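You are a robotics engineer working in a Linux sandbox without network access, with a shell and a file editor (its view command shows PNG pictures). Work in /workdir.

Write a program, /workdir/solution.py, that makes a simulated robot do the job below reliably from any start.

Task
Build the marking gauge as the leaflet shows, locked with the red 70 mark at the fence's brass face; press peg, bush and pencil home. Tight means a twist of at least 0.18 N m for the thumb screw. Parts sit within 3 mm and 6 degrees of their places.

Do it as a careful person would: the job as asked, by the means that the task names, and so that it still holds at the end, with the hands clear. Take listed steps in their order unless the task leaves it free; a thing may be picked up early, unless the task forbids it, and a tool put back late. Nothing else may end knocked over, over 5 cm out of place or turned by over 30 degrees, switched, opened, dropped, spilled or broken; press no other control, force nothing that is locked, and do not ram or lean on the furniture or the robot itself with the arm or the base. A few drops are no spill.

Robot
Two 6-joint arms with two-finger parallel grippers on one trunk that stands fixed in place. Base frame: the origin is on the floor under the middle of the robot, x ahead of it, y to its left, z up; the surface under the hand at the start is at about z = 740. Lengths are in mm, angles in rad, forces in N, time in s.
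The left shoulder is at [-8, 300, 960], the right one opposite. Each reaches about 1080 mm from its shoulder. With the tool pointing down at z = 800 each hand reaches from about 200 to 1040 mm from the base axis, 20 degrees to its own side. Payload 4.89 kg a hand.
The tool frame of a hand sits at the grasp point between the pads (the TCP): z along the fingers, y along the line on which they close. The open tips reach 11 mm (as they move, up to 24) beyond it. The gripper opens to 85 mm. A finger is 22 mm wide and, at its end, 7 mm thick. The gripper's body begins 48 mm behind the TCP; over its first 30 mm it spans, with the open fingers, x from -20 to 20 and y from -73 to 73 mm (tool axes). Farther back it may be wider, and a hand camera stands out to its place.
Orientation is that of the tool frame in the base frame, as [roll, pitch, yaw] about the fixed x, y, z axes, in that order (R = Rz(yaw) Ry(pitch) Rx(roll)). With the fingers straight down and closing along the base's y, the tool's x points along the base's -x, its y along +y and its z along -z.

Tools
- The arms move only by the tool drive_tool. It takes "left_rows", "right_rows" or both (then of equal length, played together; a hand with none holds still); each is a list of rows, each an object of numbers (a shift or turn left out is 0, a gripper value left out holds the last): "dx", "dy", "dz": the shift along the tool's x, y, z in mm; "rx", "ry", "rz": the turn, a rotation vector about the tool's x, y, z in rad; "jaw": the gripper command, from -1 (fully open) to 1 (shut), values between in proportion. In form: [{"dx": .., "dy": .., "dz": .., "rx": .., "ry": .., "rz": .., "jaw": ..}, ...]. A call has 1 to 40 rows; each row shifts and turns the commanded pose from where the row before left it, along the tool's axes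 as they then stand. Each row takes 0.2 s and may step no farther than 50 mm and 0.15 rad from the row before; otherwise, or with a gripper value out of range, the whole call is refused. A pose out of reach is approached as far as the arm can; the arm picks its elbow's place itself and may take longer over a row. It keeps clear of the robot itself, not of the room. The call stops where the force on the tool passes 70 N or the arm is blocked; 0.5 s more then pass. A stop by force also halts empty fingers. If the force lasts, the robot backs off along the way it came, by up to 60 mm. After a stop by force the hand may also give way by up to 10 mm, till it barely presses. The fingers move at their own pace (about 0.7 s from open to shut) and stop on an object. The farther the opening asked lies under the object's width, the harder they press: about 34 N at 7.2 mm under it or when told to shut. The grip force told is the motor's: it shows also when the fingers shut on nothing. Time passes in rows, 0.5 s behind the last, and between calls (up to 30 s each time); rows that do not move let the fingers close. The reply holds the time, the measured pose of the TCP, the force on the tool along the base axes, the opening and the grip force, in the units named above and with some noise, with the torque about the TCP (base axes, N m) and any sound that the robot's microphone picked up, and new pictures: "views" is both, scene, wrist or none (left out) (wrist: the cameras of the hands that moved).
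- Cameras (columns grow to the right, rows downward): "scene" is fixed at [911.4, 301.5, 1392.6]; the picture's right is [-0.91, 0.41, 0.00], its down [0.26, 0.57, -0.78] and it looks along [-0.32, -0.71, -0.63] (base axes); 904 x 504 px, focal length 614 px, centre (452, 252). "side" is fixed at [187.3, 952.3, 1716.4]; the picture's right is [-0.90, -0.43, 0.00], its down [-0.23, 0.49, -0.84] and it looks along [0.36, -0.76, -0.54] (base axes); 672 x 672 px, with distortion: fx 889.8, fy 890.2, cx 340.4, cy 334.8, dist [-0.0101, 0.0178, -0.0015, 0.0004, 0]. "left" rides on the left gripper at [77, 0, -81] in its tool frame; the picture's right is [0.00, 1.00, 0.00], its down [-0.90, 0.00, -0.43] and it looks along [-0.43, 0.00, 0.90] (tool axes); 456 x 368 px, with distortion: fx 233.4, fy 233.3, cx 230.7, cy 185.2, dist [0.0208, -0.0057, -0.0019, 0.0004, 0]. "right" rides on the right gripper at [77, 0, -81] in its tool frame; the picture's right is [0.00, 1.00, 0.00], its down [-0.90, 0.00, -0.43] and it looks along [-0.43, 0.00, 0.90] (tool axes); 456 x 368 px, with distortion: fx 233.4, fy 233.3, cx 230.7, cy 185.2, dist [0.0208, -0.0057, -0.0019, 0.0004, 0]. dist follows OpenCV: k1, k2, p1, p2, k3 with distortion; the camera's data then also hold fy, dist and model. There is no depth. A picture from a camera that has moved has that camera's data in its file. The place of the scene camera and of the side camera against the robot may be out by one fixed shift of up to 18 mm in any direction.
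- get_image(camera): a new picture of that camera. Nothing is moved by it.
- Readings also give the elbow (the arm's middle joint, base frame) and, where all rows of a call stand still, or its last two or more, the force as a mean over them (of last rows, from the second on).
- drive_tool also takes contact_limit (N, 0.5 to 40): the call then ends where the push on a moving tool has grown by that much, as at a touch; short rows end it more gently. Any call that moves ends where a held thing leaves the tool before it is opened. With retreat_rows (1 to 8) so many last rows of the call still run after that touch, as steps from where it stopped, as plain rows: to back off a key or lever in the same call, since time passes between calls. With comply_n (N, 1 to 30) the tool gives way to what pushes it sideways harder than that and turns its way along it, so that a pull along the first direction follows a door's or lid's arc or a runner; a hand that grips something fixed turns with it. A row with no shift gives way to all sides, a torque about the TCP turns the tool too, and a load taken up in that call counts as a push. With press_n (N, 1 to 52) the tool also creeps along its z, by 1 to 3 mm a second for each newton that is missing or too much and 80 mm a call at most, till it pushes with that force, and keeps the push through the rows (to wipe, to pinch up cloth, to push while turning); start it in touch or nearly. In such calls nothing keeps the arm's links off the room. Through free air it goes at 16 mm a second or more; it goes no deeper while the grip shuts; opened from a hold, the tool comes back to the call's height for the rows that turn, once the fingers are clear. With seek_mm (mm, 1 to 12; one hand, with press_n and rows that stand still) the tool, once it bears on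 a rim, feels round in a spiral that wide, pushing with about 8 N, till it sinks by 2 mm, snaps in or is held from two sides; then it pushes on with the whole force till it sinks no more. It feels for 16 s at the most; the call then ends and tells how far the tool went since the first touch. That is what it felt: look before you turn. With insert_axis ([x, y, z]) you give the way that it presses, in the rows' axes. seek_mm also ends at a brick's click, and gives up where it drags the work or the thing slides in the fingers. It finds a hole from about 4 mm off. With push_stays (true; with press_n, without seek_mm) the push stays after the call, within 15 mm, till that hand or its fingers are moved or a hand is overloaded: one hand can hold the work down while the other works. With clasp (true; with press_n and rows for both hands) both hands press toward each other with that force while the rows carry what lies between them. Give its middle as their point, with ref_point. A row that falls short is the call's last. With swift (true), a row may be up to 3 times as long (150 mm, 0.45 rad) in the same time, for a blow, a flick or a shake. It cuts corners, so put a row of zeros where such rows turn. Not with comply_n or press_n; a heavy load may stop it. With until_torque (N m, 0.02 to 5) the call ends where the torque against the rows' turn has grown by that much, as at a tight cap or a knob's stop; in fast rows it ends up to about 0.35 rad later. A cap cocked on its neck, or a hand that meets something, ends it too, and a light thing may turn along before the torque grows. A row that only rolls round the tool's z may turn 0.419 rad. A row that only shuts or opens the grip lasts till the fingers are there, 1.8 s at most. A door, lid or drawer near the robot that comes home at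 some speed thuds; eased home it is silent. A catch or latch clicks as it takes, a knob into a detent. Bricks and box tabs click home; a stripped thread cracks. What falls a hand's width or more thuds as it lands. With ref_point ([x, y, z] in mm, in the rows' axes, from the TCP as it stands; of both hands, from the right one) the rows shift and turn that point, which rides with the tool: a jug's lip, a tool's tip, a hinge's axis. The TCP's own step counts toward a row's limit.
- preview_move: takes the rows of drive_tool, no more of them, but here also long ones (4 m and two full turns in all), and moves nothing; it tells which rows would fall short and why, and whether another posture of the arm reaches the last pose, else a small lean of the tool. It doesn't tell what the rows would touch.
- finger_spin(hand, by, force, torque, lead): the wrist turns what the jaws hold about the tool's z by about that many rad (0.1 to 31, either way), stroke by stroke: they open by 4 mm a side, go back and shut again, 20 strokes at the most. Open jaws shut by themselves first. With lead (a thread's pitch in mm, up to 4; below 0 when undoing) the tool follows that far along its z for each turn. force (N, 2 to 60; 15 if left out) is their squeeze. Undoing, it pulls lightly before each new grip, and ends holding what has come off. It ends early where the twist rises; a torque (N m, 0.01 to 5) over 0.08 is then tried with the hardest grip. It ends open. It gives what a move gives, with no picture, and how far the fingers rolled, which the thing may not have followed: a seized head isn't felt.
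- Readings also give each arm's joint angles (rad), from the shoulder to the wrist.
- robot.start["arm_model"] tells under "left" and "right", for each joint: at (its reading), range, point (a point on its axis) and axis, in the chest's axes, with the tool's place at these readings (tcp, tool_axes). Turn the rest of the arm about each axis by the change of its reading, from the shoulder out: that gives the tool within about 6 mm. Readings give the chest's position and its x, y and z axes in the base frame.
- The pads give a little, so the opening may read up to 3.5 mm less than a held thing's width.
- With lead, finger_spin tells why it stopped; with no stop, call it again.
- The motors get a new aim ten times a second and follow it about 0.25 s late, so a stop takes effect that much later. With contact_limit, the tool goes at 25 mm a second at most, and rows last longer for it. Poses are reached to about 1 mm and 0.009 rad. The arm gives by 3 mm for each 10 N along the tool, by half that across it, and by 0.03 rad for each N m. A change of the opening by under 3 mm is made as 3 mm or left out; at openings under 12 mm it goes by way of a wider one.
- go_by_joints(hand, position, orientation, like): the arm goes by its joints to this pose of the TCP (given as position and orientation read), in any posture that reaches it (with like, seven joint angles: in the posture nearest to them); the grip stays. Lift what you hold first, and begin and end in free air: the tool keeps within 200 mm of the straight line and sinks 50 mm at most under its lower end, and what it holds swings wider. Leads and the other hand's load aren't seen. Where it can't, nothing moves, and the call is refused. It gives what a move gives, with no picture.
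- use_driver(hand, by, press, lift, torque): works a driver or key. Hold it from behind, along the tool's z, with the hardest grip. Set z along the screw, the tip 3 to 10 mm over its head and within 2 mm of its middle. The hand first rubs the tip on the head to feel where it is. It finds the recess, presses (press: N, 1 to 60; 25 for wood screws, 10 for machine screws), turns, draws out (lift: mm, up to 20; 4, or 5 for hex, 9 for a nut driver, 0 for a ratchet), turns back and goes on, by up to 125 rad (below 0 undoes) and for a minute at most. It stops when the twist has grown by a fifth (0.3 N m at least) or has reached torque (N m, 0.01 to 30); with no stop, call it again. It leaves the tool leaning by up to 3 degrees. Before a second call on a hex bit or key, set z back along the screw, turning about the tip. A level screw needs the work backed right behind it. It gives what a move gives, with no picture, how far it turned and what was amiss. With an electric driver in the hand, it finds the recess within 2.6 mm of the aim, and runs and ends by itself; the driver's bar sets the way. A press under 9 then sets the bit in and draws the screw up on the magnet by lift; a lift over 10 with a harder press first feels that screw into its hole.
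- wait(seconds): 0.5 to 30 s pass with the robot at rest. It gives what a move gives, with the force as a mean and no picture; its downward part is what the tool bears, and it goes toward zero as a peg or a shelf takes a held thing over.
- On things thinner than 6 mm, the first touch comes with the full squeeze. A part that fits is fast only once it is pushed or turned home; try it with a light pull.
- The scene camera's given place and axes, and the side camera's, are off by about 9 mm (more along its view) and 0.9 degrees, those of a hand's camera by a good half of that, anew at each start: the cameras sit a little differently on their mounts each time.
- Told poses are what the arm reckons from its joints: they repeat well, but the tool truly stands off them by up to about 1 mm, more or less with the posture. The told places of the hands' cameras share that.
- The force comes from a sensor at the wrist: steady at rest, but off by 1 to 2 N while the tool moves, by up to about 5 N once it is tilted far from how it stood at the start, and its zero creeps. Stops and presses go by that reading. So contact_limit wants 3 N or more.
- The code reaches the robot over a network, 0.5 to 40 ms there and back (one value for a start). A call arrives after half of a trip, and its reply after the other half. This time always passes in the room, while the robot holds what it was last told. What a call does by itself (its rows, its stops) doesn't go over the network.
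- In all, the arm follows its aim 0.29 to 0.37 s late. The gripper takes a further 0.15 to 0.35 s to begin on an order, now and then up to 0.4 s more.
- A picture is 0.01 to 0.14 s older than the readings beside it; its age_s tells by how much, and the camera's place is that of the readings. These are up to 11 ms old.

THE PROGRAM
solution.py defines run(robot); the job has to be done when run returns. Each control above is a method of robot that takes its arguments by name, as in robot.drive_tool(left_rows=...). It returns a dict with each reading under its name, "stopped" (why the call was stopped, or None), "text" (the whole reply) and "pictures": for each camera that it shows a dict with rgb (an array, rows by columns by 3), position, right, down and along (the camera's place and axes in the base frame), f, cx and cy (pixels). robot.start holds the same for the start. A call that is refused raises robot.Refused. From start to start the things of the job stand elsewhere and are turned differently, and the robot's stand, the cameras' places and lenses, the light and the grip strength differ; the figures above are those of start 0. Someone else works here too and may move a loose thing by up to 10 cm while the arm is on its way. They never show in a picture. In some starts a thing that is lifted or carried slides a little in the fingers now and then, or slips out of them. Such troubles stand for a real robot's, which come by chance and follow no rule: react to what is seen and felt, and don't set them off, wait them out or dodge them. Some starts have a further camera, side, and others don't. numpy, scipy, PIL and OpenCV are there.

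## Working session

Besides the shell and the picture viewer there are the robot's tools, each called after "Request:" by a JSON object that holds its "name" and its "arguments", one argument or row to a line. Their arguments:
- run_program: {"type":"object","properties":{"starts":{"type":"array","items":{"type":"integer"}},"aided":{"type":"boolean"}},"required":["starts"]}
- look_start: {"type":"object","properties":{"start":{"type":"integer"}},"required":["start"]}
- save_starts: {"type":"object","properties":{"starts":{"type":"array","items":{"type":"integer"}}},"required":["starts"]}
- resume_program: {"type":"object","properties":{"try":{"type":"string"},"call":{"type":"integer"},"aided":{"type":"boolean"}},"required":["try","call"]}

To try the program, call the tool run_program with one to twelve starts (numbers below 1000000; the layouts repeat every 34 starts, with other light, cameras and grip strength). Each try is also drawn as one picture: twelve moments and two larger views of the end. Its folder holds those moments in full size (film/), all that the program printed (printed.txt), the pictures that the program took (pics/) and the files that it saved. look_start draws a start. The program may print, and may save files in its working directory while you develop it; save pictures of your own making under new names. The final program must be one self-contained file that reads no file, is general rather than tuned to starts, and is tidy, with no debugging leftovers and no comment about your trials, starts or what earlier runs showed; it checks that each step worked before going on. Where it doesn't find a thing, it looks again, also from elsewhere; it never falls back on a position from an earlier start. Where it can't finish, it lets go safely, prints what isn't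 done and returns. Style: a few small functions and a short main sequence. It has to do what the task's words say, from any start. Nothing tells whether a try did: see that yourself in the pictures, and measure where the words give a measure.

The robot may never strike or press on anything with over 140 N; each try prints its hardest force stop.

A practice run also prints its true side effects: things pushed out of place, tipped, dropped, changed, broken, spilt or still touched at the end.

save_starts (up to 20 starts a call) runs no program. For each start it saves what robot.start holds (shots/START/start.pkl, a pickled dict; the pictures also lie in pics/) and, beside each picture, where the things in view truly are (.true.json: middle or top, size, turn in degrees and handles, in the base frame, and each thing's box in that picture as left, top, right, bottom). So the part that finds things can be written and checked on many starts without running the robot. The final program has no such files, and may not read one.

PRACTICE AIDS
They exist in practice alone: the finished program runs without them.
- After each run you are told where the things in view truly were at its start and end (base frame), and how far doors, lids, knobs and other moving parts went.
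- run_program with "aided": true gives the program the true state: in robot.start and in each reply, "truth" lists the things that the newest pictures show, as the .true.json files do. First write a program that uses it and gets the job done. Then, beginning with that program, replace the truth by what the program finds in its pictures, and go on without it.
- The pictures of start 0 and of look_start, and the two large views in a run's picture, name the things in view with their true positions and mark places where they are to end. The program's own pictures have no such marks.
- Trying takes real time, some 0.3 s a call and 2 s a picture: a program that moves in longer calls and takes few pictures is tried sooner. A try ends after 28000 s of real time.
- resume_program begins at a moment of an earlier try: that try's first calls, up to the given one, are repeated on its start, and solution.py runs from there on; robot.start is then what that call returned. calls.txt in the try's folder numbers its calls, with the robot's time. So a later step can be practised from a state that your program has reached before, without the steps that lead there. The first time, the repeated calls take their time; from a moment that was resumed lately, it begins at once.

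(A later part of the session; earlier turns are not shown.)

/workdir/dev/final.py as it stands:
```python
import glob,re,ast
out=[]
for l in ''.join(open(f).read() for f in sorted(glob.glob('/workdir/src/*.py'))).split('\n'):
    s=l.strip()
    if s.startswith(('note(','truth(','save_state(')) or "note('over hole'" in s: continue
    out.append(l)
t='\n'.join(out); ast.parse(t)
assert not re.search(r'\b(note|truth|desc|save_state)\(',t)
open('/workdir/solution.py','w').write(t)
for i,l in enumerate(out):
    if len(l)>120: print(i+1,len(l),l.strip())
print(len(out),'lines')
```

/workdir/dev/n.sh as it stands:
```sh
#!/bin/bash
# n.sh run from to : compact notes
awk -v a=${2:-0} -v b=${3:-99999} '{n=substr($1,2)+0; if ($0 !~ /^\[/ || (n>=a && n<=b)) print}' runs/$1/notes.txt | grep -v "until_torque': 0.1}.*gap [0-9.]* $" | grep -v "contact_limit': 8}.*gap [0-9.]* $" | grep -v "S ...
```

Request:
{"name": "run_program", "arguments": {
  "starts": [222,195,215,27]
}}

```text
start 222: the program ran to its end; ended at 845 s after 602 calls; force stops 0; side effects: none; picture: runs/056_start222/film.png
truly, at the start (base frame, mm): gauge fence middle [621.0, -526.0, 768.0], turned -107.0 degrees; gauge beam middle [714.0, -327.0, 749.0], turned 65.0 degrees; thumb screw middle [540.0, -475.0, 753.0], turned 94.0 degrees; stop peg middle [735.0, -603.0, 775.0], turned -90.0 degrees; pencil bush middle [664.0, -339.0, 749.0], turned 165.0 degrees; pencil stub middle [734.0, -560.0, 786.0], turned -90.0 degrees; handle knob middle [530.0, -60.0, 751.0], turned -90.0 degrees; orange nail tin middle [600.0, -98.0, 769.0], turned -113.0 degrees; yellow nail tin middle [600.0, -20.0, 769.0], turned -130.0 degrees; black nail tin middle [678.0, -98.0, 769.0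], turned -79.0 degrees; white nail tin middle [678.0, -20.0, 769.0], turned -96.0 degrees; blue nail tin middle [756.0, -98.0, 769.0], turned -45.0 degrees; red nail tin middle [756.0, -20.0, 769.0], turned -62.0 degrees; tote floor middle [610.0, 170.0, 747.0], turned -90.0 degrees
truly, at the end (base frame, mm): gauge fence middle [443.0, -234.0, 768.0], turned -90.0 degrees; gauge beam middle [443.0, -235.0, 767.0], turned -90.0 degrees; thumb screw middle [443.0, -234.0, 797.0], turned 117.0 degrees; stop peg middle [443.0, -150.0, 776.0], turned 53.0 degrees; pencil bush middle [443.0, -320.0, 773.0], turned -102.0 degrees; pencil stub middle [443.0, -320.0, 788.0], turned -85.0 degrees; handle knob middle [530.0, -60.0, 751.0], turned -90.0 degrees; orange nail tin middle [600.0, -98.0, 769.0], turned -113.0 degrees; yellow nail tin middle [600.0, -20.0, 769.0], turned -130.0 degrees; black nail tin middle [678.0, -98.0, 769.0], turned -79.0 degrees; white nail tin middle [678.0, -20.0, 769.0], turned -96.0 degrees; blue nail tin middle [756.0, -98.0, 769.0], turned -45.0 degrees; tote floor middle [610.0, 170.0, 747.0], turned -90.0 degrees; long divider middle [735.0, 140.0, 764.0], turned -90.0 degrees; tote side middle [775.0, 140.0, 764.0], turned -90.0 degrees
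Mishap: the fence is not held at the right place.
Mishap: the fence is not where it was.
Mishap: the fence is not where it was.
Mishap: the beam is not held at the right place.
Mishap: the screw has slipped out of the fingers.
Mishap: the screw has slipped out of the fingers.
Mishap: the screw has slipped out of the fingers.
Mishap: the peg has slipped out of the fingers.
Mishap: the bush has slipped out of the fingers.

start 195: the program ran to its end; ended at 770 s after 515 calls; force stops 0; side effects: none; picture: runs/056_start195/film.png
truly, at the start (base frame, mm): gauge fence middle [619.0, -181.0, 768.0], turned 163.0 degrees; gauge beam middle [732.0, -116.0, 749.0], turned -123.0 degrees; thumb screw middle [695.0, -312.0, 753.0], turned 160.0 degrees; stop peg middle [785.0, -453.0, 775.0], turned -90.0 degrees; pencil bush middle [702.0, -379.0, 750.0], turned -62.0 degrees; pencil stub middle [784.0, -410.0, 786.0], turned -90.0 degrees; orange nail tin middle [650.0, 52.0, 769.0], turned -113.0 degrees; yellow nail tin middle [650.0, 130.0, 769.0], turned -130.0 degrees; handle knob middle [580.0, 90.0, 751.0], turned -90.0 degrees; black nail tin middle [728.0, 52.0, 769.0], turned -79.0 degrees; white nail tin middle [728.0, 130.0, 769.0], turned -96.0 degrees; blue nail tin middle [806.0, 52.0, 769.0], turned -45.0 degrees; red nail tin middle [806.0, 130.0, 769.0], turned -62.0 degrees; tote floor middle [660.0, 320.0, 747.0], turned -90.0 degrees
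truly, at the end (base frame, mm): gauge fence middle [495.0, -240.0, 768.0], turned -90.0 degrees; gauge beam middle [495.0, -241.0, 767.0], turned -89.0 degrees; thumb screw middle [495.0, -240.0, 797.0], turned -65.0 degrees; stop peg middle [494.0, -156.0, 776.0], turned 31.0 degrees; pencil bush middle [497.0, -326.0, 773.0], turned 86.0 degrees; pencil stub middle [497.0, -326.0, 788.0], turned -172.0 degrees; orange nail tin middle [650.0, 52.0, 769.0], turned -113.0 degrees; handle knob middle [580.0, 90.0, 751.0], turned -90.0 degrees; yellow nail tin middle [650.0, 130.0, 769.0], turned -130.0 degrees; black nail tin middle [728.0, 52.0, 769.0], turned -79.0 degrees; white nail tin middle [728.0, 130.0, 769.0], turned -96.0 degrees; blue nail tin middle [806.0, 52.0, 769.0], turned -45.0 degrees; red nail tin middle [806.0, 130.0, 769.0], turned -62.0 degrees
Mishap: the beam is not held at the right place.
Mishap: the fence is not held at the right place.
Mishap: the fence is not where it was.
Mishap: the beam is not held at the right place.
Mishap: the bush has slipped out of the fingers.
Mishap: the pencil has slipped out of the fingers.

start 215: the program ran to its end; ended at 858 s after 552 calls; force stops 0; side effects: none; picture: runs/056_start215/film.png
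truly, at the start (base frame, mm): gauge fence middle [613.0, -558.0, 768.0], turned 137.0 degrees; gauge beam middle [566.0, -407.0, 749.0], turned 140.0 degrees; thumb screw middle [635.0, -283.0, 753.0], turned 66.0 degrees; stop peg middle [735.0, -603.0, 775.0], turned -90.0 degrees; pencil bush middle [775.0, -433.0, 750.0], turned -115.0 degrees; pencil stub middle [734.0, -560.0, 786.0], turned -90.0 degrees; yellow nail tin middle [600.0, -20.0, 769.0], turned -130.0 degrees; orange nail tin middle [600.0, -98.0, 769.0], turned -113.0 degrees; white nail tin middle [678.0, -20.0, 769.0], turned -96.0 degrees; handle knob middle [530.0, -60.0, 751.0], turned -90.0 degrees; black nail tin middle [678.0, -98.0, 769.0], turned -79.0 degrees; red nail tin middle [756.0, -20.0, 769.0], turned -62.0 degrees; tote floor middle [610.0, 170.0, 747.0], turned -90.0 degrees; blue nail tin middle [756.0, -98.0, 769.0], turned -45.0 degrees; long divider middle [735.0, 140.0, 764.0], turned -90.0 degrees; tote side middle [775.0, 140.0, 764.0], turned -90.0 degrees
truly, at the end (base frame, mm): gauge fence middle [340.0, -230.0, 768.0], turned -92.0 degrees; gauge beam middle [340.0, -230.0, 767.0], turned -92.0 degrees; thumb screw middle [340.0, -230.0, 797.0], turned -140.0 degrees; stop peg middle [343.0, -145.0, 776.0], turned 12.0 degrees; pencil bush middle [337.0, -315.0, 773.0], turned -32.0 degrees; pencil stub middle [337.0, -315.0, 788.0], turned 27.0 degrees; handle knob middle [530.0, -60.0, 751.0], turned -90.0 degrees; orange nail tin middle [600.0, -98.0, 769.0], turned -113.0 degrees; yellow nail tin middle [600.0, -20.0, 769.0], turned -130.0 degrees; black nail tin middle [678.0, -98.0, 769.0], turned -79.0 degrees; white nail tin middle [678.0, -20.0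, 769.0], turned -96.0 degrees; tote floor middle [610.0, 170.0, 747.0], turned -90.0 degrees; blue nail tin middle [756.0, -98.0, 769.0], turned -45.0 degrees; red nail tin middle [756.0, -20.0, 769.0], turned -62.0 degrees
Mishap: the beam is not in the fingers.
Mishap: the fence is not held at the right place.
Mishap: the beam is not held at the right place.
Mishap: the screw has slipped out of the fingers.
Mishap: the bush is not in the fingers.
Mishap: the bush has slipped out of the fingers.
Mishap: the bush is not found where it can be gripped.
Mishap: the bush is not found where it can be gripped.

start 27: the program ran to its end; ended at 667 s after 455 calls; force stops 0; side effects: none; picture: runs/056_start27/film.png
truly, at the start (base frame, mm): gauge fence middle [781.0, -291.0, 768.0], turned 1.0 degrees; gauge beam middle [879.0, -243.0, 749.0], turned 98.0 degrees; thumb screw middle [900.0, -561.0, 753.0], turned -40.0 degrees; stop peg middle [835.0, -503.0, 775.0], turned -90.0 degrees; pencil bush middle [759.0, -134.0, 750.0], turned -60.0 degrees; pencil stub middle [834.0, -460.0, 786.0], turned -90.0 degrees; handle knob middle [630.0, 40.0, 751.0], turned -90.0 degrees; yellow nail tin middle [700.0, 80.0, 769.0], turned -130.0 degrees; orange nail tin middle [700.0, 2.0, 769.0], turned -113.0 degrees; white nail tin middle [778.0, 80.0, 769.0], turned -96.0 degrees; black nail tin middle [778.0, 2.0, 769.0], turned -79.0 degrees; tote floor middle [710.0, 270.0, 747.0], turned -90.0 degrees; red nail tin middle [856.0, 80.0, 769.0], turned -62.0 degrees; blue nail tin middle [856.0, 2.0, 769.0], turned -45.0 degrees; long divider middle [835.0, 240.0, 764.0], turned -90.0 degrees
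truly, at the end (base frame, mm): gauge fence middle [543.0, -232.0, 768.0], turned -92.0 degrees; gauge beam middle [543.0, -233.0, 767.0], turned -92.0 degrees; thumb screw middle [543.0, -232.0, 797.0], turned -156.0 degrees; stop peg middle [546.0, -148.0, 776.0], turned 28.0 degrees; pencil bush middle [540.0, -318.0, 773.0], turned 163.0 degrees; pencil stub middle [540.0, -318.0, 788.0], turned -180.0 degrees; handle knob middle [630.0, 40.0, 751.0], turned -90.0 degrees; orange nail tin middle [700.0, 2.0, 769.0], turned -113.0 degrees; yellow nail tin middle [700.0, 80.0, 769.0], turned -130.0 degrees; black nail tin middle [778.0, 2.0, 769.0], turned -79.0 degrees; white nail tin middle [778.0, 80.0, 769.0], turned -96.0 degrees; blue nail tin middle [856.0, 2.0, 769.0], turned -45.0 degrees; red nail tin middle [856.0, 80.0, 769.0], turned -62.0 degrees; tote floor middle [710.0, 270.0, 747.0], turned -90.0 degrees
Mishap: the beam is not held at the right place.
Mishap: the fence is not held at the right place.
Mishap: the beam is not held at the right place.
```

```bash
cd /workdir && for s in 222 195 215 27; do echo == $s; grep -E "DROP|held |TROUBLE|locked|\] spot . *(fence|beam)" runs/056_start$s/notes.txt | cut -c1-150; done; echo; W=170 dev/n.sh 056_start215 55 75
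```

```text
== 222
[65 t106] held beam 0.86 0.57
[73 t128] DROP shift fence [ -5.4 -18.2   0. ]
[83 t139] held fence 0.12 0.94
[85 t142] TROUBLE the fence is not held at the right place
[98 t158] TROUBLE the fence is not where it was
[119 t182] held fence 0.88 0.08
[127 t205] TROUBLE the fence is not where it was
[149 t231] held fence 0.82 0.14
[152 t237] DROP shift beam [ -0. -30.   0.]
[159 t245] held beam 0.4 0.95
[161 t248] TROUBLE the beam is not held at the right place
[194 t291] held fence 0.83 0.13
[207 t307] held fence 0.82 0.11
[218 t321] held beam 0.95 0.66
[240 t356] TROUBLE the screw has slipped out of the fingers
[263 t386] TROUBLE the screw has slipped out of the fingers
[283 t413]     drive_tool right {} [573.7, -335.1, 784.8] F [-0.6, -0.5, -0.3] M [0.08, -0.09, -0.01] gap 0.0 stopped in row 8 (right hand): the held 
[283 t413] TROUBLE the screw has slipped out of the fingers
[402 t568] locked 36.0 off -0.8792927991526067
[416 t590]     drive_tool right {} [445.1, -315.3, 839.9] F [0.4, 0.7, -0.3] M [-0.08, 0.06, 0.01] gap 0.0 stopped in row 20 (right hand): the held th
[416 t590] TROUBLE the peg has slipped out of the fingers
[446 t629]     drive_tool right {'press_n': 8, 'seek_mm': 4, 'insert_axis': [0.0, 0.01, 1.0]} [440.4, -316.6, 804.1] F [-0.2, 1.1, 1.0] M [-0.16, -0.1
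[508 t713]     drive_tool right {} [497.1, -326.4, 824.8] F [-0.7, 1.5, -0.9] M [-0.16, -0.15, -0.09] gap 0.0 stopped in row 12 (right hand): the held
[508 t713] TROUBLE the bush has slipped out of the fingers
== 195
[60 t102] DROP shift beam [21.9 33.2 -0. ]
[68 t111] held beam 0.35 0.9
[70 t114] TROUBLE the beam is not held at the right place
[88 t140] held beam 0.89 0.71
[96 t160] DROP shift fence [-18.1   5.9   0. ]
[102 t167] held fence 0.12 0.89
[104 t170] TROUBLE the fence is not held at the right place
[125 t200] held fence 0.84 0.22
[133 t210] TROUBLE the fence is not where it was
[152 t233] held fence 0.76 0.16
[155 t239] DROP shift beam [ -0.2 -30.   -0. ]
[164 t249] held beam 0.32 0.93
[166 t252] TROUBLE the beam is not held at the right place
[203 t301] held fence 0.76 0.15
[211 t312] held beam 0.94 0.65
[319 t470] locked 33.0 off -0.7781222148267926
[390 t578]     drive_tool right {} [535.5, -327.1, 825.2] F [1.2, -0.1, 0.8] M [0.1, 0.25, -0.09] gap 0.0 stopped in row 18 (right hand): the held thi
[390 t578] TROUBLE the bush has slipped out of the fingers
[445 t658]     drive_tool right {} [517.7, -330.8, 892.5] F [0.3, -0.2, -0.5] M [0.02, 0.08, 0.0] gap 0.0 stopped in row 14 (right hand): the held thi
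[445 t658] TROUBLE the pencil has slipped out of the fingers
== 215
[60 t105] DROP shift beam [ 33.9 -28.6  -0. ]
[65 t112] TROUBLE the beam is not in the fingers
[89 t145] held beam 0.92 0.57
[97 t163] DROP shift fence [-13.8  13.    0. ]
[109 t176] held fence 0.15 0.82
[111 t180] TROUBLE the fence is not held at the right place
[131 t206] held fence 0.74 0.1
[148 t230] held fence 0.78 0.13
[151 t236] DROP shift beam [  0. -30.   0.]
[160 t246] held beam 0.35 0.94
[162 t249] TROUBLE the beam is not held at the right place
[196 t293] held fence 0.79 0.16
[205 t305] held beam 0.95 0.65
[233 t348]     drive_tool right {} [623.1, -308.4, 783.8] F [0.2, -1.6, -1.9] M [0.24, -0.06, 0.09] gap 0.0 stopped in row 3 (right hand): the held th
[233 t348] TROUBLE the screw has slipped out of the fingers
[346 t510] locked 32.99999999999999 off -0.5539382360771938
[421 t619] TROUBLE the bush is not in the fingers
[441 t644]     drive_tool right {} [533.2, -338.0, 822.6] F [1.0, 2.6, -1.5] M [-0.34, 0.08, -0.16] gap 0.0 stopped in row 16 (right hand): the held t
[441 t644] TROUBLE the bush has slipped out of the fingers
[456 t686] TROUBLE the bush is not found where it can be gripped
[467 t724] TROUBLE the bush is not found where it can be gripped
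[497 t764]     drive_tool right {'press_n': 8, 'seek_mm': 4, 'insert_axis': [0.68, -0.0, 0.73]} [341.0, -328.9, 800.0] F [-0.7, -1.8, 1.5] M [0.1, 0.0
== 27
[60 t99] DROP shift beam [-6.1 44.9  0. ]
[70 t110] held beam 0.44 0.92
[72 t113] TROUBLE the beam is not held at the right place
[94 t140] held beam 0.94 0.67
[102 t163] DROP shift fence [19.   0.3 -0. ]
[107 t169] held fence 0.11 0.93
[109 t172] TROUBLE the fence is not held at the right place
[129 t191] held fence 0.86 0.14
[141 t208] held fence 0.75 0.16
[144 t214] DROP shift beam [  0.2 -30.   -0. ]
[150 t220] held beam 0.34 0.94
[152 t224] TROUBLE the beam is not held at the right place
[186 t268] held fence 0.76 0.15
[196 t281] held beam 0.94 0.66
[303 t442] locked 35.0 off 0.9075160549489034

[57] found fence [ 612.8 -558.5 767.7] yaw -43.2 tilt 0 [0.88]
[57] found beam [ 565.2 -407.4 749.2] yaw 139.9 tilt 0 [0.98]
[57] found screw [ 634.7 -282.9 752.7] yaw 66 tilt 90 [0.96, 0, 0.1, 0]
[57] found bush [ 775.2 -433.9 749.5] yaw -114.5 tilt 80.4 [0.8, 0.39, 0, 0]
[57] STEP beam through the fence
[57] take beam hold [ 0. 0. 17.9] width 22 along [ -0. -0. -10.]
[60] spot right beam [ 565.5 -407.2 749.2] yaw 139.9 tilt 0 0.94 moved [ 0.3 0.2 -0. ]
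[60] DROP shift beam [ 33.9 -28.6 -0. ]
[63] gripped right 0 of 22 [-0.3 -0.2 0.4]
[65] TROUBLE the beam is not in the fingers
[75] found beam [ 646.5 -357.2 749.2] yaw 147.7 tilt 0 [0.97]
[75] take beam hold [ 0. -0. 17.9] width 22 along [ -0. -0. -10.]
```

```bash
cd /workdir && W=170 dev/n.sh 056_start222 85 145; echo; W=170 dev/n.sh 056_start195 118 150
```

```text
[85] TROUBLE the fence is not held at the right place
[95] found fence [ 622.4 -525.6 768.4] yaw -107.2 tilt 0 [0.89]
[95] take fence hold [ 0. 0. 14.5] width 65 along [ 0. -0. -10.]
[98] spot right fence [ 623.4 -524.5 768.4] yaw -107.9 tilt 0 0.03 moved [ 1. 1. -0.]
[98] TROUBLE the fence is not where it was
[108] found fence [ 559. -531.2 768.4] yaw -106 tilt 0 [0.85]
[108] take fence hold [-1.2 0. 14.4] width 65 along [-0.7 -2.5 -9.7]
[111] spot right fence [ 558.6 -531.4 768.4] yaw -108 tilt 0 0.77 moved [-0.3 -0.2 -0. ]
[118] gripped right 66.4 of 65 [-1.6 0.4 2.5]
[119] held fence 0.88 0.08
[122] right {cl: 4} [446.7, -232.4, 813.3] F [-1.4, -3.8, 10.5] gap 60.8 stopped in row 3 (right hand): TOUCH
[124] take fence hold [0. 0. 9.5] width 65 along [ 0. 0. -10.]
[127] spot right fence [ 441.5 -229.4 768.4] yaw 87 tilt 0 0.36 moved [-4.4 0.6 0. ]
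[127] TROUBLE the fence is not where it was
[137] found fence [ 438.9 -228.2 768.4] yaw 89.7 tilt 0 [0.84]
[137] take fence hold [0. 0. 9.5] width 65 along [ -0. -0. -10.]
[140] spot right fence [ 438.5 -228.6 768.4] yaw 89 tilt 0 0.87 moved [-0.4 -0.4 -0. ]

[124] gripped right 66 of 65 [ 0.7 -0.3 -0.1]
[125] held fence 0.84 0.22
[128] right {cl: 4} [494.1, -230, 801.2] F [0.7, -0.1, 1.1] gap 66.4 stopped in row 3 (right hand): TOUCH
[130] take fence hold [0. 0. 9.5] width 65 along [ 0. 0. -10.]
[133] spot right fence [ 494.4 -233.2 768.5] yaw 89.2 tilt 0 0.26 moved [-0.3 -3.2 -0. ]
[133] TROUBLE the fence is not where it was
[143] found fence [ 494.3 -237.1 768.5] yaw 90.7 tilt 0 [0.81]
[143] take fence hold [0. 0. 9.5] width 65 along [ 0. -0. -10.]
[146] spot right fence [ 494.2 -237.7 768.5] yaw 90.6 tilt 0 0.83 moved [-0. -0.7 -0. ]
```

```bash
cd /workdir && python3 dev/final.py && cp solution.py old/solution_v10.py && cp -r src old/src_v10 && diff old/solution_v9.py solution.py
```

```text
1413 lines
973a974,981
> def sighting(bench, name, view, shifts):
>     """The part's likeliest pose in the view, starting from each of these shifts, and its likeness."""
>     shape, covers = SHAPES[name], bench.covers(name)
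>     poses = [fit(shape, shifted(bench.pose(name), by), [view], NEARBY, reaches=(8, 6, 4, 3, 2, 2), covers=covers)
>              for by in shifts]
>     return max(((pose, likeness(shape, pose, [view], covers)) for pose in poses), key=lambda found: found[1])
> 
> 
977,981c985,987
<     shape, covers, old, view = SHAPES[name], bench.covers(name), bench.pose(name), arm.look()
<     poses = [fit(shape, old @ frame(X * x), [view], NEARBY, reaches=(8, 6, 4, 3, 2, 2), covers=covers)
<              for x in range(-reach, reach + 1, 8)]
<     pose = max(poses, key=lambda pose: likeness(shape, pose, [view], covers))
<     score, moved = likeness(shape, pose, [view], covers), (pose - old)[:3, 3]
---
>     old, view = bench.pose(name), arm.look()
>     pose, score = sighting(bench, name, view, np.outer(range(-reach, reach + 1, 8), old[:3, 0]))
>     moved = (pose - old)[:3, 3]
993a1000,1007
> def held_amiss(bench, arm, name):
>     """Whether a gripped part is seen to have been shifted along the pads before they closed on it."""
>     view, way = arm.look(), unit(np.cross(arm.pose[:3, 1], Z))
>     here, elsewhere = (sighting(bench, name, view, np.outer(shifts, way))[1]
>                        for shifts in ((-8, 0, 8), np.r_[-96:-23:8, 24:97:8]))
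>     return elsewhere > max(here + .2, .6)
> 
> 
1022a1037,1039
>     if not SHAPES[name].round and held_amiss(bench, arm, name):
>         let_go(bench, arm)
>         raise lose(bench, name, 'held at the right place')
```

Request:
{"name": "run_program", "arguments": {
  "starts": [230,231,232,233,234,235,236,237,238,239,240,241]
}}

```text
start 230: the program ran to its end; ended at 560 s after 360 calls; force stops 0; side effects: none; picture: runs/057_start230/film.png
truly, at the start (base frame, mm): gauge fence middle [670.0, -167.0, 768.0], turned 69.0 degrees; gauge beam middle [579.0, -441.0, 749.0], turned 105.0 degrees; thumb screw middle [758.0, -207.0, 753.0], turned -132.0 degrees; stop peg middle [785.0, -503.0, 775.0], turned -90.0 degrees; pencil bush middle [871.0, -497.0, 750.0], turned -19.0 degrees; pencil stub middle [784.0, -460.0, 786.0], turned -90.0 degrees; yellow nail tin middle [650.0, 80.0, 769.0], turned -130.0 degrees; orange nail tin middle [650.0, 2.0, 769.0], turned -113.0 degrees; white nail tin middle [728.0, 80.0, 769.0], turned -96.0 degrees; black nail tin middle [728.0, 2.0, 769.0], turned -79.0 degrees; handle knob middle [580.0, 40.0, 751.0], turned -90.0 degrees; red nail tin middle [806.0, 80.0, 769.0], turned -62.0 degrees; blue nail tin middle [806.0, 2.0, 769.0], turned -45.0 degrees; tote floor middle [660.0, 270.0, 747.0], turned -90.0 degrees; long divider middle [785.0, 240.0, 764.0], turned -90.0 degrees; tote side middle [825.0, 240.0, 764.0], turned -90.0 degrees
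truly, at the end (base frame, mm): gauge fence middle [492.0, -234.0, 768.0], turned -90.0 degrees; gauge beam middle [492.0, -234.0, 767.0], turned -91.0 degrees; thumb screw middle [492.0, -234.0, 797.0], turned 126.0 degrees; stop peg middle [494.0, -149.0, 776.0], turned 28.0 degrees; pencil bush middle [491.0, -319.0, 773.0], turned -17.0 degrees; pencil stub middle [491.0, -319.0, 788.0], turned 21.0 degrees; handle knob middle [580.0, 40.0, 751.0], turned -90.0 degrees; orange nail tin middle [650.0, 2.0, 769.0], turned -113.0 degrees; yellow nail tin middle [650.0, 80.0, 769.0], turned -130.0 degrees; black nail tin middle [728.0, 2.0, 769.0], turned -79.0 degrees; white nail tin middle [728.0, 80.0, 769.0], turned -96.0 degrees; blue nail tin middle [806.0, 2.0, 769.0], turned -45.0 degrees; red nail tin middle [806.0, 80.0, 769.0], turned -62.0 degrees; tote floor middle [660.0, 270.0, 747.0], turned -90.0 degrees

start 231: the program ran to its end; ended at 554 s after 354 calls; force stops 0; side effects: none; picture: runs/057_start231/film.png
truly, at the start (base frame, mm): gauge fence middle [781.0, -291.0, 768.0], turned 1.0 degrees; gauge beam middle [879.0, -243.0, 749.0], turned 98.0 degrees; thumb screw middle [900.0, -561.0, 753.0], turned -40.0 degrees; stop peg middle [835.0, -503.0, 775.0], turned -90.0 degrees; pencil bush middle [759.0, -134.0, 750.0], turned -60.0 degrees; pencil stub middle [834.0, -460.0, 786.0], turned -90.0 degrees; handle knob middle [630.0, 40.0, 751.0], turned -90.0 degrees; yellow nail tin middle [700.0, 80.0, 769.0], turned -130.0 degrees; orange nail tin middle [700.0, 2.0, 769.0], turned -113.0 degrees; white nail tin middle [778.0, 80.0, 769.0], turned -96.0 degrees; black nail tin middle [778.0, 2.0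, 769.0], turned -79.0 degrees; tote floor middle [710.0, 270.0, 747.0], turned -90.0 degrees; red nail tin middle [856.0, 80.0, 769.0], turned -62.0 degrees; blue nail tin middle [856.0, 2.0, 769.0], turned -45.0 degrees; long divider middle [835.0, 240.0, 764.0], turned -90.0 degrees; tote side middle [875.0, 240.0, 764.0], turned -90.0 degrees
truly, at the end (base frame, mm): gauge fence middle [542.0, -234.0, 768.0], turned -90.0 degrees; gauge beam middle [543.0, -234.0, 767.0], turned -91.0 degrees; thumb screw middle [542.0, -234.0, 797.0], turned -159.0 degrees; stop peg middle [544.0, -149.0, 776.0], turned 29.0 degrees; pencil bush middle [541.0, -319.0, 773.0], turned 163.0 degrees; pencil stub middle [541.0, -319.0, 788.0], turned -178.0 degrees; handle knob middle [630.0, 40.0, 751.0], turned -90.0 degrees; orange nail tin middle [700.0, 2.0, 769.0], turned -113.0 degrees; yellow nail tin middle [700.0, 80.0, 769.0], turned -130.0 degrees; black nail tin middle [778.0, 2.0, 769.0], turned -79.0 degrees; white nail tin middle [778.0, 80.0, 769.0], turned -96.0 degrees; blue nail tin middle [856.0, 2.0, 769.0], turned -45.0 degrees; red nail tin middle [856.0, 80.0, 769.0], turned -62.0 degrees; tote floor middle [710.0, 270.0, 747.0], turned -90.0 degrees

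start 232: the program ran to its end; ended at 619 s after 409 calls; force stops 0; side effects: none; picture: runs/057_start232/film.png
truly, at the start (base frame, mm): gauge fence middle [608.0, -292.0, 768.0], turned -84.0 degrees; gauge beam middle [604.0, -70.0, 749.0], turned 151.0 degrees; thumb screw middle [665.0, -349.0, 753.0], turned 146.0 degrees; stop peg middle [785.0, -453.0, 775.0], turned -90.0 degrees; pencil bush middle [807.0, -177.0, 750.0], turned -66.0 degrees; pencil stub middle [784.0, -410.0, 786.0], turned -90.0 degrees; orange nail tin middle [650.0, 52.0, 769.0], turned -113.0 degrees; handle knob middle [580.0, 90.0, 751.0], turned -90.0 degrees; yellow nail tin middle [650.0, 130.0, 769.0], turned -130.0 degrees; black nail tin middle [728.0, 52.0, 769.0], turned -79.0 degrees; white nail tin middle [728.0, 130.0, 769.0], turned -96.0 degrees; blue nail tin middle [806.0, 52.0, 769.0], turned -45.0 degrees; red nail tin middle [806.0, 130.0, 769.0], turned -62.0 degrees; tote floor middle [660.0, 320.0, 747.0], turned -90.0 degrees
truly, at the end (base frame, mm): gauge fence middle [495.0, -232.0, 768.0], turned -91.0 degrees; gauge beam middle [495.0, -233.0, 767.0], turned -90.0 degrees; thumb screw middle [495.0, -232.0, 797.0], turned 141.0 degrees; stop peg middle [495.0, -148.0, 776.0], turned 29.0 degrees; pencil bush middle [494.0, -318.0, 773.0], turned 15.0 degrees; pencil stub middle [494.0, -318.0, 788.0], turned -164.0 degrees; orange nail tin middle [650.0, 52.0, 769.0], turned -113.0 degrees; handle knob middle [580.0, 90.0, 751.0], turned -90.0 degrees; yellow nail tin middle [650.0, 130.0, 769.0], turned -130.0 degrees; black nail tin middle [728.0, 52.0, 769.0], turned -79.0 degrees; white nail tin middle [728.0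, 130.0, 769.0], turned -96.0 degrees; blue nail tin middle [806.0, 52.0, 769.0], turned -45.0 degrees; red nail tin middle [806.0, 130.0, 769.0], turned -62.0 degrees
Mishap: the bush is not in the fingers.

start 233: the program ran to its end; ended at 591 s after 361 calls; force stops 0; side effects: none; picture: runs/057_start233/film.png
truly, at the start (base frame, mm): gauge fence middle [557.0, -174.0, 768.0], turned -73.0 degrees; gauge beam middle [555.0, -439.0, 749.0], turned -16.0 degrees; thumb screw middle [746.0, -642.0, 753.0], turned -146.0 degrees; stop peg middle [735.0, -553.0, 775.0], turned -90.0 degrees; pencil bush middle [818.0, -562.0, 750.0], turned -94.0 degrees; pencil stub middle [734.0, -510.0, 786.0], turned -90.0 degrees; orange nail tin middle [600.0, -48.0, 769.0], turned -113.0 degrees; handle knob middle [530.0, -10.0, 751.0], turned -90.0 degrees; yellow nail tin middle [600.0, 30.0, 769.0], turned -130.0 degrees; black nail tin middle [678.0, -48.0, 769.0], turned -79.0 degrees; white nail tin middle [678.0, 30.0, 769.0], turned -96.0 degrees; blue nail tin middle [756.0, -48.0, 769.0], turned -45.0 degrees; red nail tin middle [756.0, 30.0, 769.0], turned -62.0 degrees; tote floor middle [610.0, 220.0, 747.0], turned -90.0 degrees
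truly, at the end (base frame, mm): gauge fence middle [441.0, -231.0, 768.0], turned -91.0 degrees; gauge beam middle [441.0, -232.0, 767.0], turned -91.0 degrees; thumb screw middle [441.0, -231.0, 797.0], turned -66.0 degrees; stop peg middle [442.0, -147.0, 776.0], turned 14.0 degrees; pencil bush middle [439.0, -317.0, 773.0], turned -106.0 degrees; pencil stub middle [439.0, -317.0, 788.0], turned -82.0 degrees; handle knob middle [530.0, -10.0, 751.0], turned -90.0 degrees; orange nail tin middle [600.0, -48.0, 769.0], turned -113.0 degrees; yellow nail tin middle [600.0, 30.0, 769.0], turned -130.0 degrees; black nail tin middle [678.0, -48.0, 769.0], turned -79.0 degrees; white nail tin middle [678.0, 30.0, 769.0], turned -96.0 degrees; blue nail tin middle [756.0, -48.0, 769.0], turned -45.0 degrees; red nail tin middle [756.0, 30.0, 769.0], turned -62.0 degrees; tote floor middle [610.0, 220.0, 747.0], turned -90.0 degrees; long divider middle [735.0, 190.0, 764.0], turned -90.0 degrees

start 234: the program ran to its end; ended at 615 s after 363 calls; force stops 0; side effects: none; picture: runs/057_start234/film.png
truly, at the start (base frame, mm): gauge fence middle [594.0, -446.0, 768.0], turned -1.0 degrees; gauge beam middle [686.0, -222.0, 749.0], turned 172.0 degrees; thumb screw middle [728.0, -119.0, 753.0], turned -69.0 degrees; stop peg middle [785.0, -453.0, 775.0], turned -90.0 degrees; pencil bush middle [817.0, -259.0, 750.0], turned -103.0 degrees; pencil stub middle [784.0, -410.0, 786.0], turned -90.0 degrees; handle knob middle [580.0, 90.0, 751.0], turned -90.0 degrees; orange nail tin middle [650.0, 52.0, 769.0], turned -113.0 degrees; yellow nail tin middle [650.0, 130.0, 769.0], turned -130.0 degrees; black nail tin middle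 [728.0, 52.0, 769.0], turned -79.0 degrees; white nail tin middle [728.0, 130.0, 769.0], turned -96.0 degrees
truly, at the end (base frame, mm): gauge fence middle [493.0, -230.0, 768.0], turned -90.0 degrees; gauge beam middle [493.0, -230.0, 767.0], turned -90.0 degrees; thumb screw middle [493.0, -230.0, 797.0], turned 124.0 degrees; stop peg middle [494.0, -145.0, 776.0], turned 29.0 degrees; pencil bush middle [492.0, -315.0, 773.0], turned 134.0 degrees; pencil stub middle [492.0, -315.0, 788.0], turned -171.0 degrees; handle knob middle [580.0, 90.0, 751.0], turned -90.0 degrees; orange nail tin middle [650.0, 52.0, 769.0], turned -113.0 degrees; yellow nail tin middle [650.0, 130.0, 769.0], turned -130.0 degrees; black nail tin middle [728.0, 52.0, 769.0], turned -79.0 degrees; white nail tin middle [728.0, 130.0, 769.0], turned -96.0 degrees; blue nail tin middle [806.0, 52.0, 769.0], turned -45.0 degrees; red nail tin middle [806.0, 130.0, 769.0], turned -62.0 degrees
Mishap: the beam is not in the fingers.

start 235: the program ran to its end; ended at 543 s after 337 calls; force stops 0; side effects: none; picture: runs/057_start235/film.png
truly, at the start (base frame, mm): gauge fence middle [539.0, -399.0, 768.0], turned 81.0 degrees; gauge beam middle [755.0, -257.0, 749.0], turned 95.0 degrees; thumb screw middle [756.0, -392.0, 753.0], turned -15.0 degrees; stop peg middle [785.0, -553.0, 775.0], turned -90.0 degrees; pencil bush middle [581.0, -332.0, 750.0], turned -160.0 degrees; pencil stub middle [784.0, -510.0, 786.0], turned -90.0 degrees; handle knob middle [580.0, -10.0, 751.0], turned -90.0 degrees; orange nail tin middle [650.0, -48.0, 769.0], turned -113.0 degrees; yellow nail tin middle [650.0, 30.0, 769.0], turned -130.0 degrees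; black nail tin middle [728.0, -48.0, 769.0], turned -79.0 degrees; white nail tin middle [728.0, 30.0, 769.0], turned -96.0 degrees
truly, at the end (base frame, mm): gauge fence middle [497.0, -234.0, 768.0], turned -90.0 degrees; gauge beam middle [497.0, -234.0, 767.0], turned -89.0 degrees; thumb screw middle [497.0, -234.0, 797.0], turned -33.0 degrees; stop peg middle [496.0, -149.0, 776.0], turned 60.0 degrees; pencil bush middle [498.0, -319.0, 773.0], turned 136.0 degrees; pencil stub middle [498.0, -319.0, 788.0], turned 29.0 degrees; handle knob middle [580.0, -10.0, 751.0], turned -90.0 degrees; orange nail tin middle [650.0, -48.0, 769.0], turned -113.0 degrees; yellow nail tin middle [650.0, 30.0, 769.0], turned -130.0 degrees; black nail tin middle [728.0, -48.0, 769.0], turned -79.0 degrees; white nail tin middle [728.0, 30.0, 769.0], turned -96.0 degrees; red nail tin middle [806.0, 30.0, 769.0], turned -62.0 degrees; tote floor middle [660.0, 220.0, 747.0], turned -90.0 degrees; long divider middle [785.0, 190.0, 764.0], turned -90.0 degrees

start 236: the program ran to its end; ended at 688 s after 442 calls; force stops 0; side effects: none; picture: runs/057_start236/film.png
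truly, at the start (base frame, mm): gauge fence middle [588.0, -381.0, 768.0], turned 120.0 degrees; gauge beam middle [724.0, -219.0, 749.0], turned 136.0 degrees; thumb screw middle [789.0, -333.0, 753.0], turned 1.0 degrees; stop peg middle [735.0, -503.0, 775.0], turned -90.0 degrees; pencil bush middle [782.0, -413.0, 750.0], turned -18.0 degrees; pencil stub middle [734.0, -460.0, 786.0], turned -90.0 degrees; orange nail tin middle [600.0, 2.0, 769.0], turned -113.0 degrees; handle knob middle [530.0, 40.0, 751.0], turned -90.0 degrees; yellow nail tin middle [600.0, 80.0, 769.0], turned -130.0 degrees; black nail tin middle [678.0, 2.0, 769.0], turned -79.0 degrees; white nail tin middle [678.0, 80.0, 769.0], turned -96.0 degrees; blue nail tin middle [756.0, 2.0, 769.0], turned -45.0 degrees
truly, at the end (base frame, mm): gauge fence middle [443.0, -230.0, 768.0], turned -89.0 degrees; gauge beam middle [443.0, -230.0, 767.0], turned -89.0 degrees; thumb screw middle [443.0, -230.0, 797.0], turned -34.0 degrees; stop peg middle [441.0, -145.0, 776.0], turned -32.0 degrees; pencil bush middle [445.0, -315.0, 773.0], turned 138.0 degrees; pencil stub middle [445.0, -315.0, 788.0], turned -74.0 degrees; handle knob middle [530.0, 40.0, 751.0], turned -90.0 degrees; orange nail tin middle [600.0, 2.0, 769.0], turned -113.0 degrees; yellow nail tin middle [600.0, 80.0, 769.0], turned -130.0 degrees; black nail tin middle [678.0, 2.0, 769.0], turned -79.0 degrees; white nail tin middle [678.0, 80.0, 769.0], turned -96.0 degrees; blue nail tin middle [756.0, 2.0, 769.0], turned -45.0 degrees; red nail tin middle [756.0, 80.0, 769.0], turned -62.0 degrees; tote floor middle [610.0, 270.0, 747.0], turned -90.0 degrees
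Mishap: the beam has slipped out of the fingers.
Mishap: the fence is not where it was.
Mishap: the peg has slipped out of the fingers.

start 237: the program ran to its end; ended at 591 s after 371 calls; force stops 0; side effects: none; picture: runs/057_start237/film.png
truly, at the start (base frame, mm): gauge fence middle [594.0, -239.0, 768.0], turned 123.0 degrees; gauge beam middle [693.0, -222.0, 749.0], turned -106.0 degrees; thumb screw middle [617.0, -478.0, 753.0], turned -123.0 degrees; stop peg middle [735.0, -553.0, 775.0], turned -90.0 degrees; pencil bush middle [779.0, -571.0, 750.0], turned -101.0 degrees; pencil stub middle [734.0, -510.0, 786.0], turned -90.0 degrees; orange nail tin middle [600.0, -48.0, 769.0], turned -113.0 degrees; yellow nail tin middle [600.0, 30.0, 769.0], turned -130.0 degrees; handle knob middle [530.0, -10.0, 751.0], turned -90.0 degrees; black nail tin middle [678.0, -48.0, 769.0], turned -79.0 degrees; white nail tin middle [678.0, 30.0, 769.0], turned -96.0 degrees; blue nail tin middle [756.0, -48.0, 769.0], turned -45.0 degrees; red nail tin middle [756.0, 30.0, 769.0], turned -62.0 degrees; tote floor middle [610.0, 220.0, 747.0], turned -90.0 degrees; long divider middle [735.0, 190.0, 764.0], turned -90.0 degrees; tote side middle [775.0, 190.0, 764.0], turned -90.0 degrees
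truly, at the end (base frame, mm): gauge fence middle [446.0, -233.0, 768.0], turned -90.0 degrees; gauge beam middle [447.0, -234.0, 767.0], turned -90.0 degrees; thumb screw middle [446.0, -233.0, 797.0], turned -137.0 degrees; stop peg middle [446.0, -149.0, 776.0], turned 13.0 degrees; pencil bush middle [447.0, -319.0, 773.0], turned -96.0 degrees; pencil stub middle [447.0, -319.0, 788.0], turned 33.0 degrees; handle knob middle [530.0, -10.0, 751.0], turned -90.0 degrees; orange nail tin middle [600.0, -48.0, 769.0], turned -113.0 degrees; yellow nail tin middle [600.0, 30.0, 769.0], turned -130.0 degrees; black nail tin middle [678.0, -48.0, 769.0], turned -79.0 degrees; white nail tin middle [678.0, 30.0, 769.0], turned -96.0 degrees; blue nail tin middle [756.0, -48.0, 769.0], turned -45.0 degrees; tote floor middle [610.0, 220.0, 747.0], turned -90.0 degrees; long divider middle [735.0, 190.0, 764.0], turned -90.0 degrees; tote side middle [775.0, 190.0, 764.0], turned -90.0 degrees

start 238: the program ran to its end; ended at 553 s after 353 calls; force stops 0; side effects: none; picture: runs/057_start238/film.png
truly, at the start (base frame, mm): gauge fence middle [850.0, -492.0, 768.0], turned 175.0 degrees; gauge beam middle [585.0, -275.0, 749.0], turned -84.0 degrees; thumb screw middle [823.0, -221.0, 753.0], turned 140.0 degrees; stop peg middle [785.0, -453.0, 775.0], turned -90.0 degrees; pencil bush middle [805.0, -122.0, 750.0], turned 68.0 degrees; pencil stub middle [784.0, -410.0, 786.0], turned -90.0 degrees; orange nail tin middle [650.0, 52.0, 769.0], turned -113.0 degrees; handle knob middle [580.0, 90.0, 751.0], turned -90.0 degrees; yellow nail tin middle [650.0, 130.0, 769.0], turned -130.0 degrees; black nail tin middle [728.0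, 52.0, 769.0], turned -79.0 degrees
truly, at the end (base frame, mm): gauge fence middle [493.0, -229.0, 768.0], turned -92.0 degrees; gauge beam middle [493.0, -229.0, 767.0], turned -91.0 degrees; thumb screw middle [493.0, -229.0, 797.0], turned 123.0 degrees; stop peg middle [495.0, -144.0, 776.0], turned 28.0 degrees; pencil bush middle [491.0, -314.0, 773.0], turned 148.0 degrees; pencil stub middle [491.0, -314.0, 788.0], turned 172.0 degrees; orange nail tin middle [650.0, 52.0, 769.0], turned -113.0 degrees; handle knob middle [580.0, 90.0, 751.0], turned -90.0 degrees; yellow nail tin middle [650.0, 130.0, 769.0], turned -130.0 degrees; black nail tin middle [728.0, 52.0, 769.0], turned -79.0 degrees; white nail tin middle [728.0, 130.0, 769.0], turned -96.0 degrees; blue nail tin middle [806.0, 52.0, 769.0], turned -45.0 degrees; red nail tin middle [806.0, 130.0, 769.0], turned -62.0 degrees

start 239: the program ran to its end; ended at 563 s after 348 calls; force stops 0; side effects: none; picture: runs/057_start239/film.png
truly, at the start (base frame, mm): gauge fence middle [563.0, -335.0, 768.0], turned 110.0 degrees; gauge beam middle [787.0, -523.0, 749.0], turned -91.0 degrees; thumb screw middle [661.0, -339.0, 753.0], turned 104.0 degrees; stop peg middle [735.0, -553.0, 775.0], turned -90.0 degrees; pencil bush middle [602.0, -487.0, 750.0], turned -71.0 degrees; pencil stub middle [734.0, -511.0, 786.0], turned -90.0 degrees; orange nail tin middle [600.0, -48.0, 769.0], turned -113.0 degrees; handle knob middle [530.0, -10.0, 751.0], turned -90.0 degrees; yellow nail tin middle [600.0, 30.0, 769.0], turned -130.0 degrees; black nail tin middle [678.0, -48.0, 769.0], turned -79.0 degrees; white nail tin middle [678.0, 30.0, 769.0], turned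 -96.0 degrees; blue nail tin middle [756.0, -48.0, 769.0], turned -45.0 degrees
truly, at the end (base frame, mm): gauge fence middle [445.0, -234.0, 768.0], turned -89.0 degrees; gauge beam middle [445.0, -235.0, 767.0], turned -89.0 degrees; thumb screw middle [445.0, -234.0, 797.0], turned -121.0 degrees; stop peg middle [444.0, -150.0, 776.0], turned 17.0 degrees; pencil bush middle [447.0, -320.0, 773.0], turned -105.0 degrees; pencil stub middle [447.0, -320.0, 788.0], turned -65.0 degrees; handle knob middle [530.0, -10.0, 751.0], turned -90.0 degrees; orange nail tin middle [600.0, -48.0, 769.0], turned -113.0 degrees; yellow nail tin middle [600.0, 30.0, 769.0], turned -130.0 degrees; black nail tin middle [678.0, -48.0, 769.0], turned -79.0 degrees; white nail tin middle [678.0, 30.0, 769.0], turned -96.0 degrees; blue nail tin middle [756.0, -48.0, 769.0], turned -45.0 degrees; tote floor middle [610.0, 220.0, 747.0], turned -90.0 degrees; long divider middle [735.0, 190.0, 764.0], turned -90.0 degrees

start 240: the program ran to its end; ended at 619 s after 379 calls; force stops 0; side effects: none; picture: runs/057_start240/film.png
truly, at the start (base frame, mm): gauge fence middle [795.0, -484.0, 768.0], turned -130.0 degrees; gauge beam middle [571.0, -265.0, 749.0], turned -175.0 degrees; thumb screw middle [724.0, -180.0, 753.0], turned 150.0 degrees; stop peg middle [735.0, -503.0, 775.0], turned -90.0 degrees; pencil bush middle [640.0, -145.0, 750.0], turned 8.0 degrees; pencil stub middle [734.0, -460.0, 786.0], turned -90.0 degrees; orange nail tin middle [600.0, 2.0, 769.0], turned -113.0 degrees; handle knob middle [530.0, 40.0, 751.0], turned -90.0 degrees; yellow nail tin middle [600.0, 80.0, 769.0], turned -130.0 degrees; black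 nail tin middle [678.0, 2.0, 769.0], turned -79.0 degrees; white nail tin middle [678.0, 80.0, 769.0], turned -96.0 degrees; blue nail tin middle [756.0, 2.0, 769.0], turned -45.0 degrees; red nail tin middle [756.0, 80.0, 769.0], turned -62.0 degrees
truly, at the end (base frame, mm): gauge fence middle [443.0, -234.0, 768.0], turned -90.0 degrees; gauge beam middle [443.0, -234.0, 767.0], turned -90.0 degrees; thumb screw middle [443.0, -234.0, 797.0], turned -119.0 degrees; stop peg middle [443.0, -149.0, 776.0], turned 30.0 degrees; pencil bush middle [444.0, -319.0, 773.0], turned 156.0 degrees; pencil stub middle [444.0, -319.0, 788.0], turned -78.0 degrees; handle knob middle [530.0, 40.0, 751.0], turned -90.0 degrees; orange nail tin middle [600.0, 2.0, 769.0], turned -113.0 degrees; yellow nail tin middle [600.0, 80.0, 769.0], turned -130.0 degrees; black nail tin middle [678.0, 2.0, 769.0], turned -79.0 degrees; white nail tin middle [678.0, 80.0, 769.0], turned -96.0 degrees; blue nail tin middle [756.0, 2.0, 769.0], turned -45.0 degrees; red nail tin middle [756.0, 80.0, 769.0], turned -62.0 degrees; tote floor middle [610.0, 270.0, 747.0], turned -90.0 degrees

start 241: the program ran to its end; ended at 604 s after 390 calls; force stops 0; side effects: none; picture: runs/057_start241/film.png
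truly, at the start (base frame, mm): gauge fence middle [561.0, -317.0, 768.0], turned -146.0 degrees; gauge beam middle [707.0, -184.0, 749.0], turned -103.0 degrees; thumb screw middle [717.0, -586.0, 753.0], turned -76.0 degrees; stop peg middle [735.0, -503.0, 775.0], turned -90.0 degrees; pencil bush middle [716.0, -110.0, 768.0], turned 178.0 degrees; pencil stub middle [734.0, -460.0, 786.0], turned -90.0 degrees; orange nail tin middle [600.0, 2.0, 769.0], turned -113.0 degrees; yellow nail tin middle [600.0, 80.0, 769.0], turned -130.0 degrees; handle knob middle [530.0, 40.0, 751.0], turned -90.0 degrees; black nail tin middle [678.0, 2.0, 769.0], turned -79.0 degrees; white nail tin middle [678.0, 80.0, 769.0], turned -96.0 degrees; blue nail tin middle [756.0, 2.0, 769.0], turned -45.0 degrees; red nail tin middle [756.0, 80.0, 769.0], turned -62.0 degrees; tote floor middle [610.0, 270.0, 747.0], turned -90.0 degrees; long divider middle [735.0, 240.0, 764.0], turned -90.0 degrees; tote side middle [775.0, 240.0, 764.0], turned -90.0 degrees
truly, at the end (base frame, mm): gauge fence middle [444.0, -231.0, 768.0], turned -92.0 degrees; gauge beam middle [444.0, -231.0, 767.0], turned -91.0 degrees; thumb screw middle [444.0, -231.0, 797.0], turned -80.0 degrees; stop peg middle [446.0, -146.0, 776.0], turned 28.0 degrees; pencil bush middle [443.0, -316.0, 773.0], turned 148.0 degrees; pencil stub middle [443.0, -316.0, 788.0], turned -64.0 degrees; handle knob middle [530.0, 40.0, 751.0], turned -90.0 degrees; orange nail tin middle [600.0, 2.0, 769.0], turned -113.0 degrees; yellow nail tin middle [600.0, 80.0, 769.0], turned -130.0 degrees; black nail tin middle [678.0, 2.0, 769.0], turned -79.0 degrees; white nail tin middle [678.0, 80.0, 769.0], turned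 -96.0 degrees; blue nail tin middle [756.0, 2.0, 769.0], turned -45.0 degrees; red nail tin middle [756.0, 80.0, 769.0], turned -62.0 degrees; tote floor middle [610.0, 270.0, 747.0], turned -90.0 degrees
Mishap: the fence is not where it was.
```

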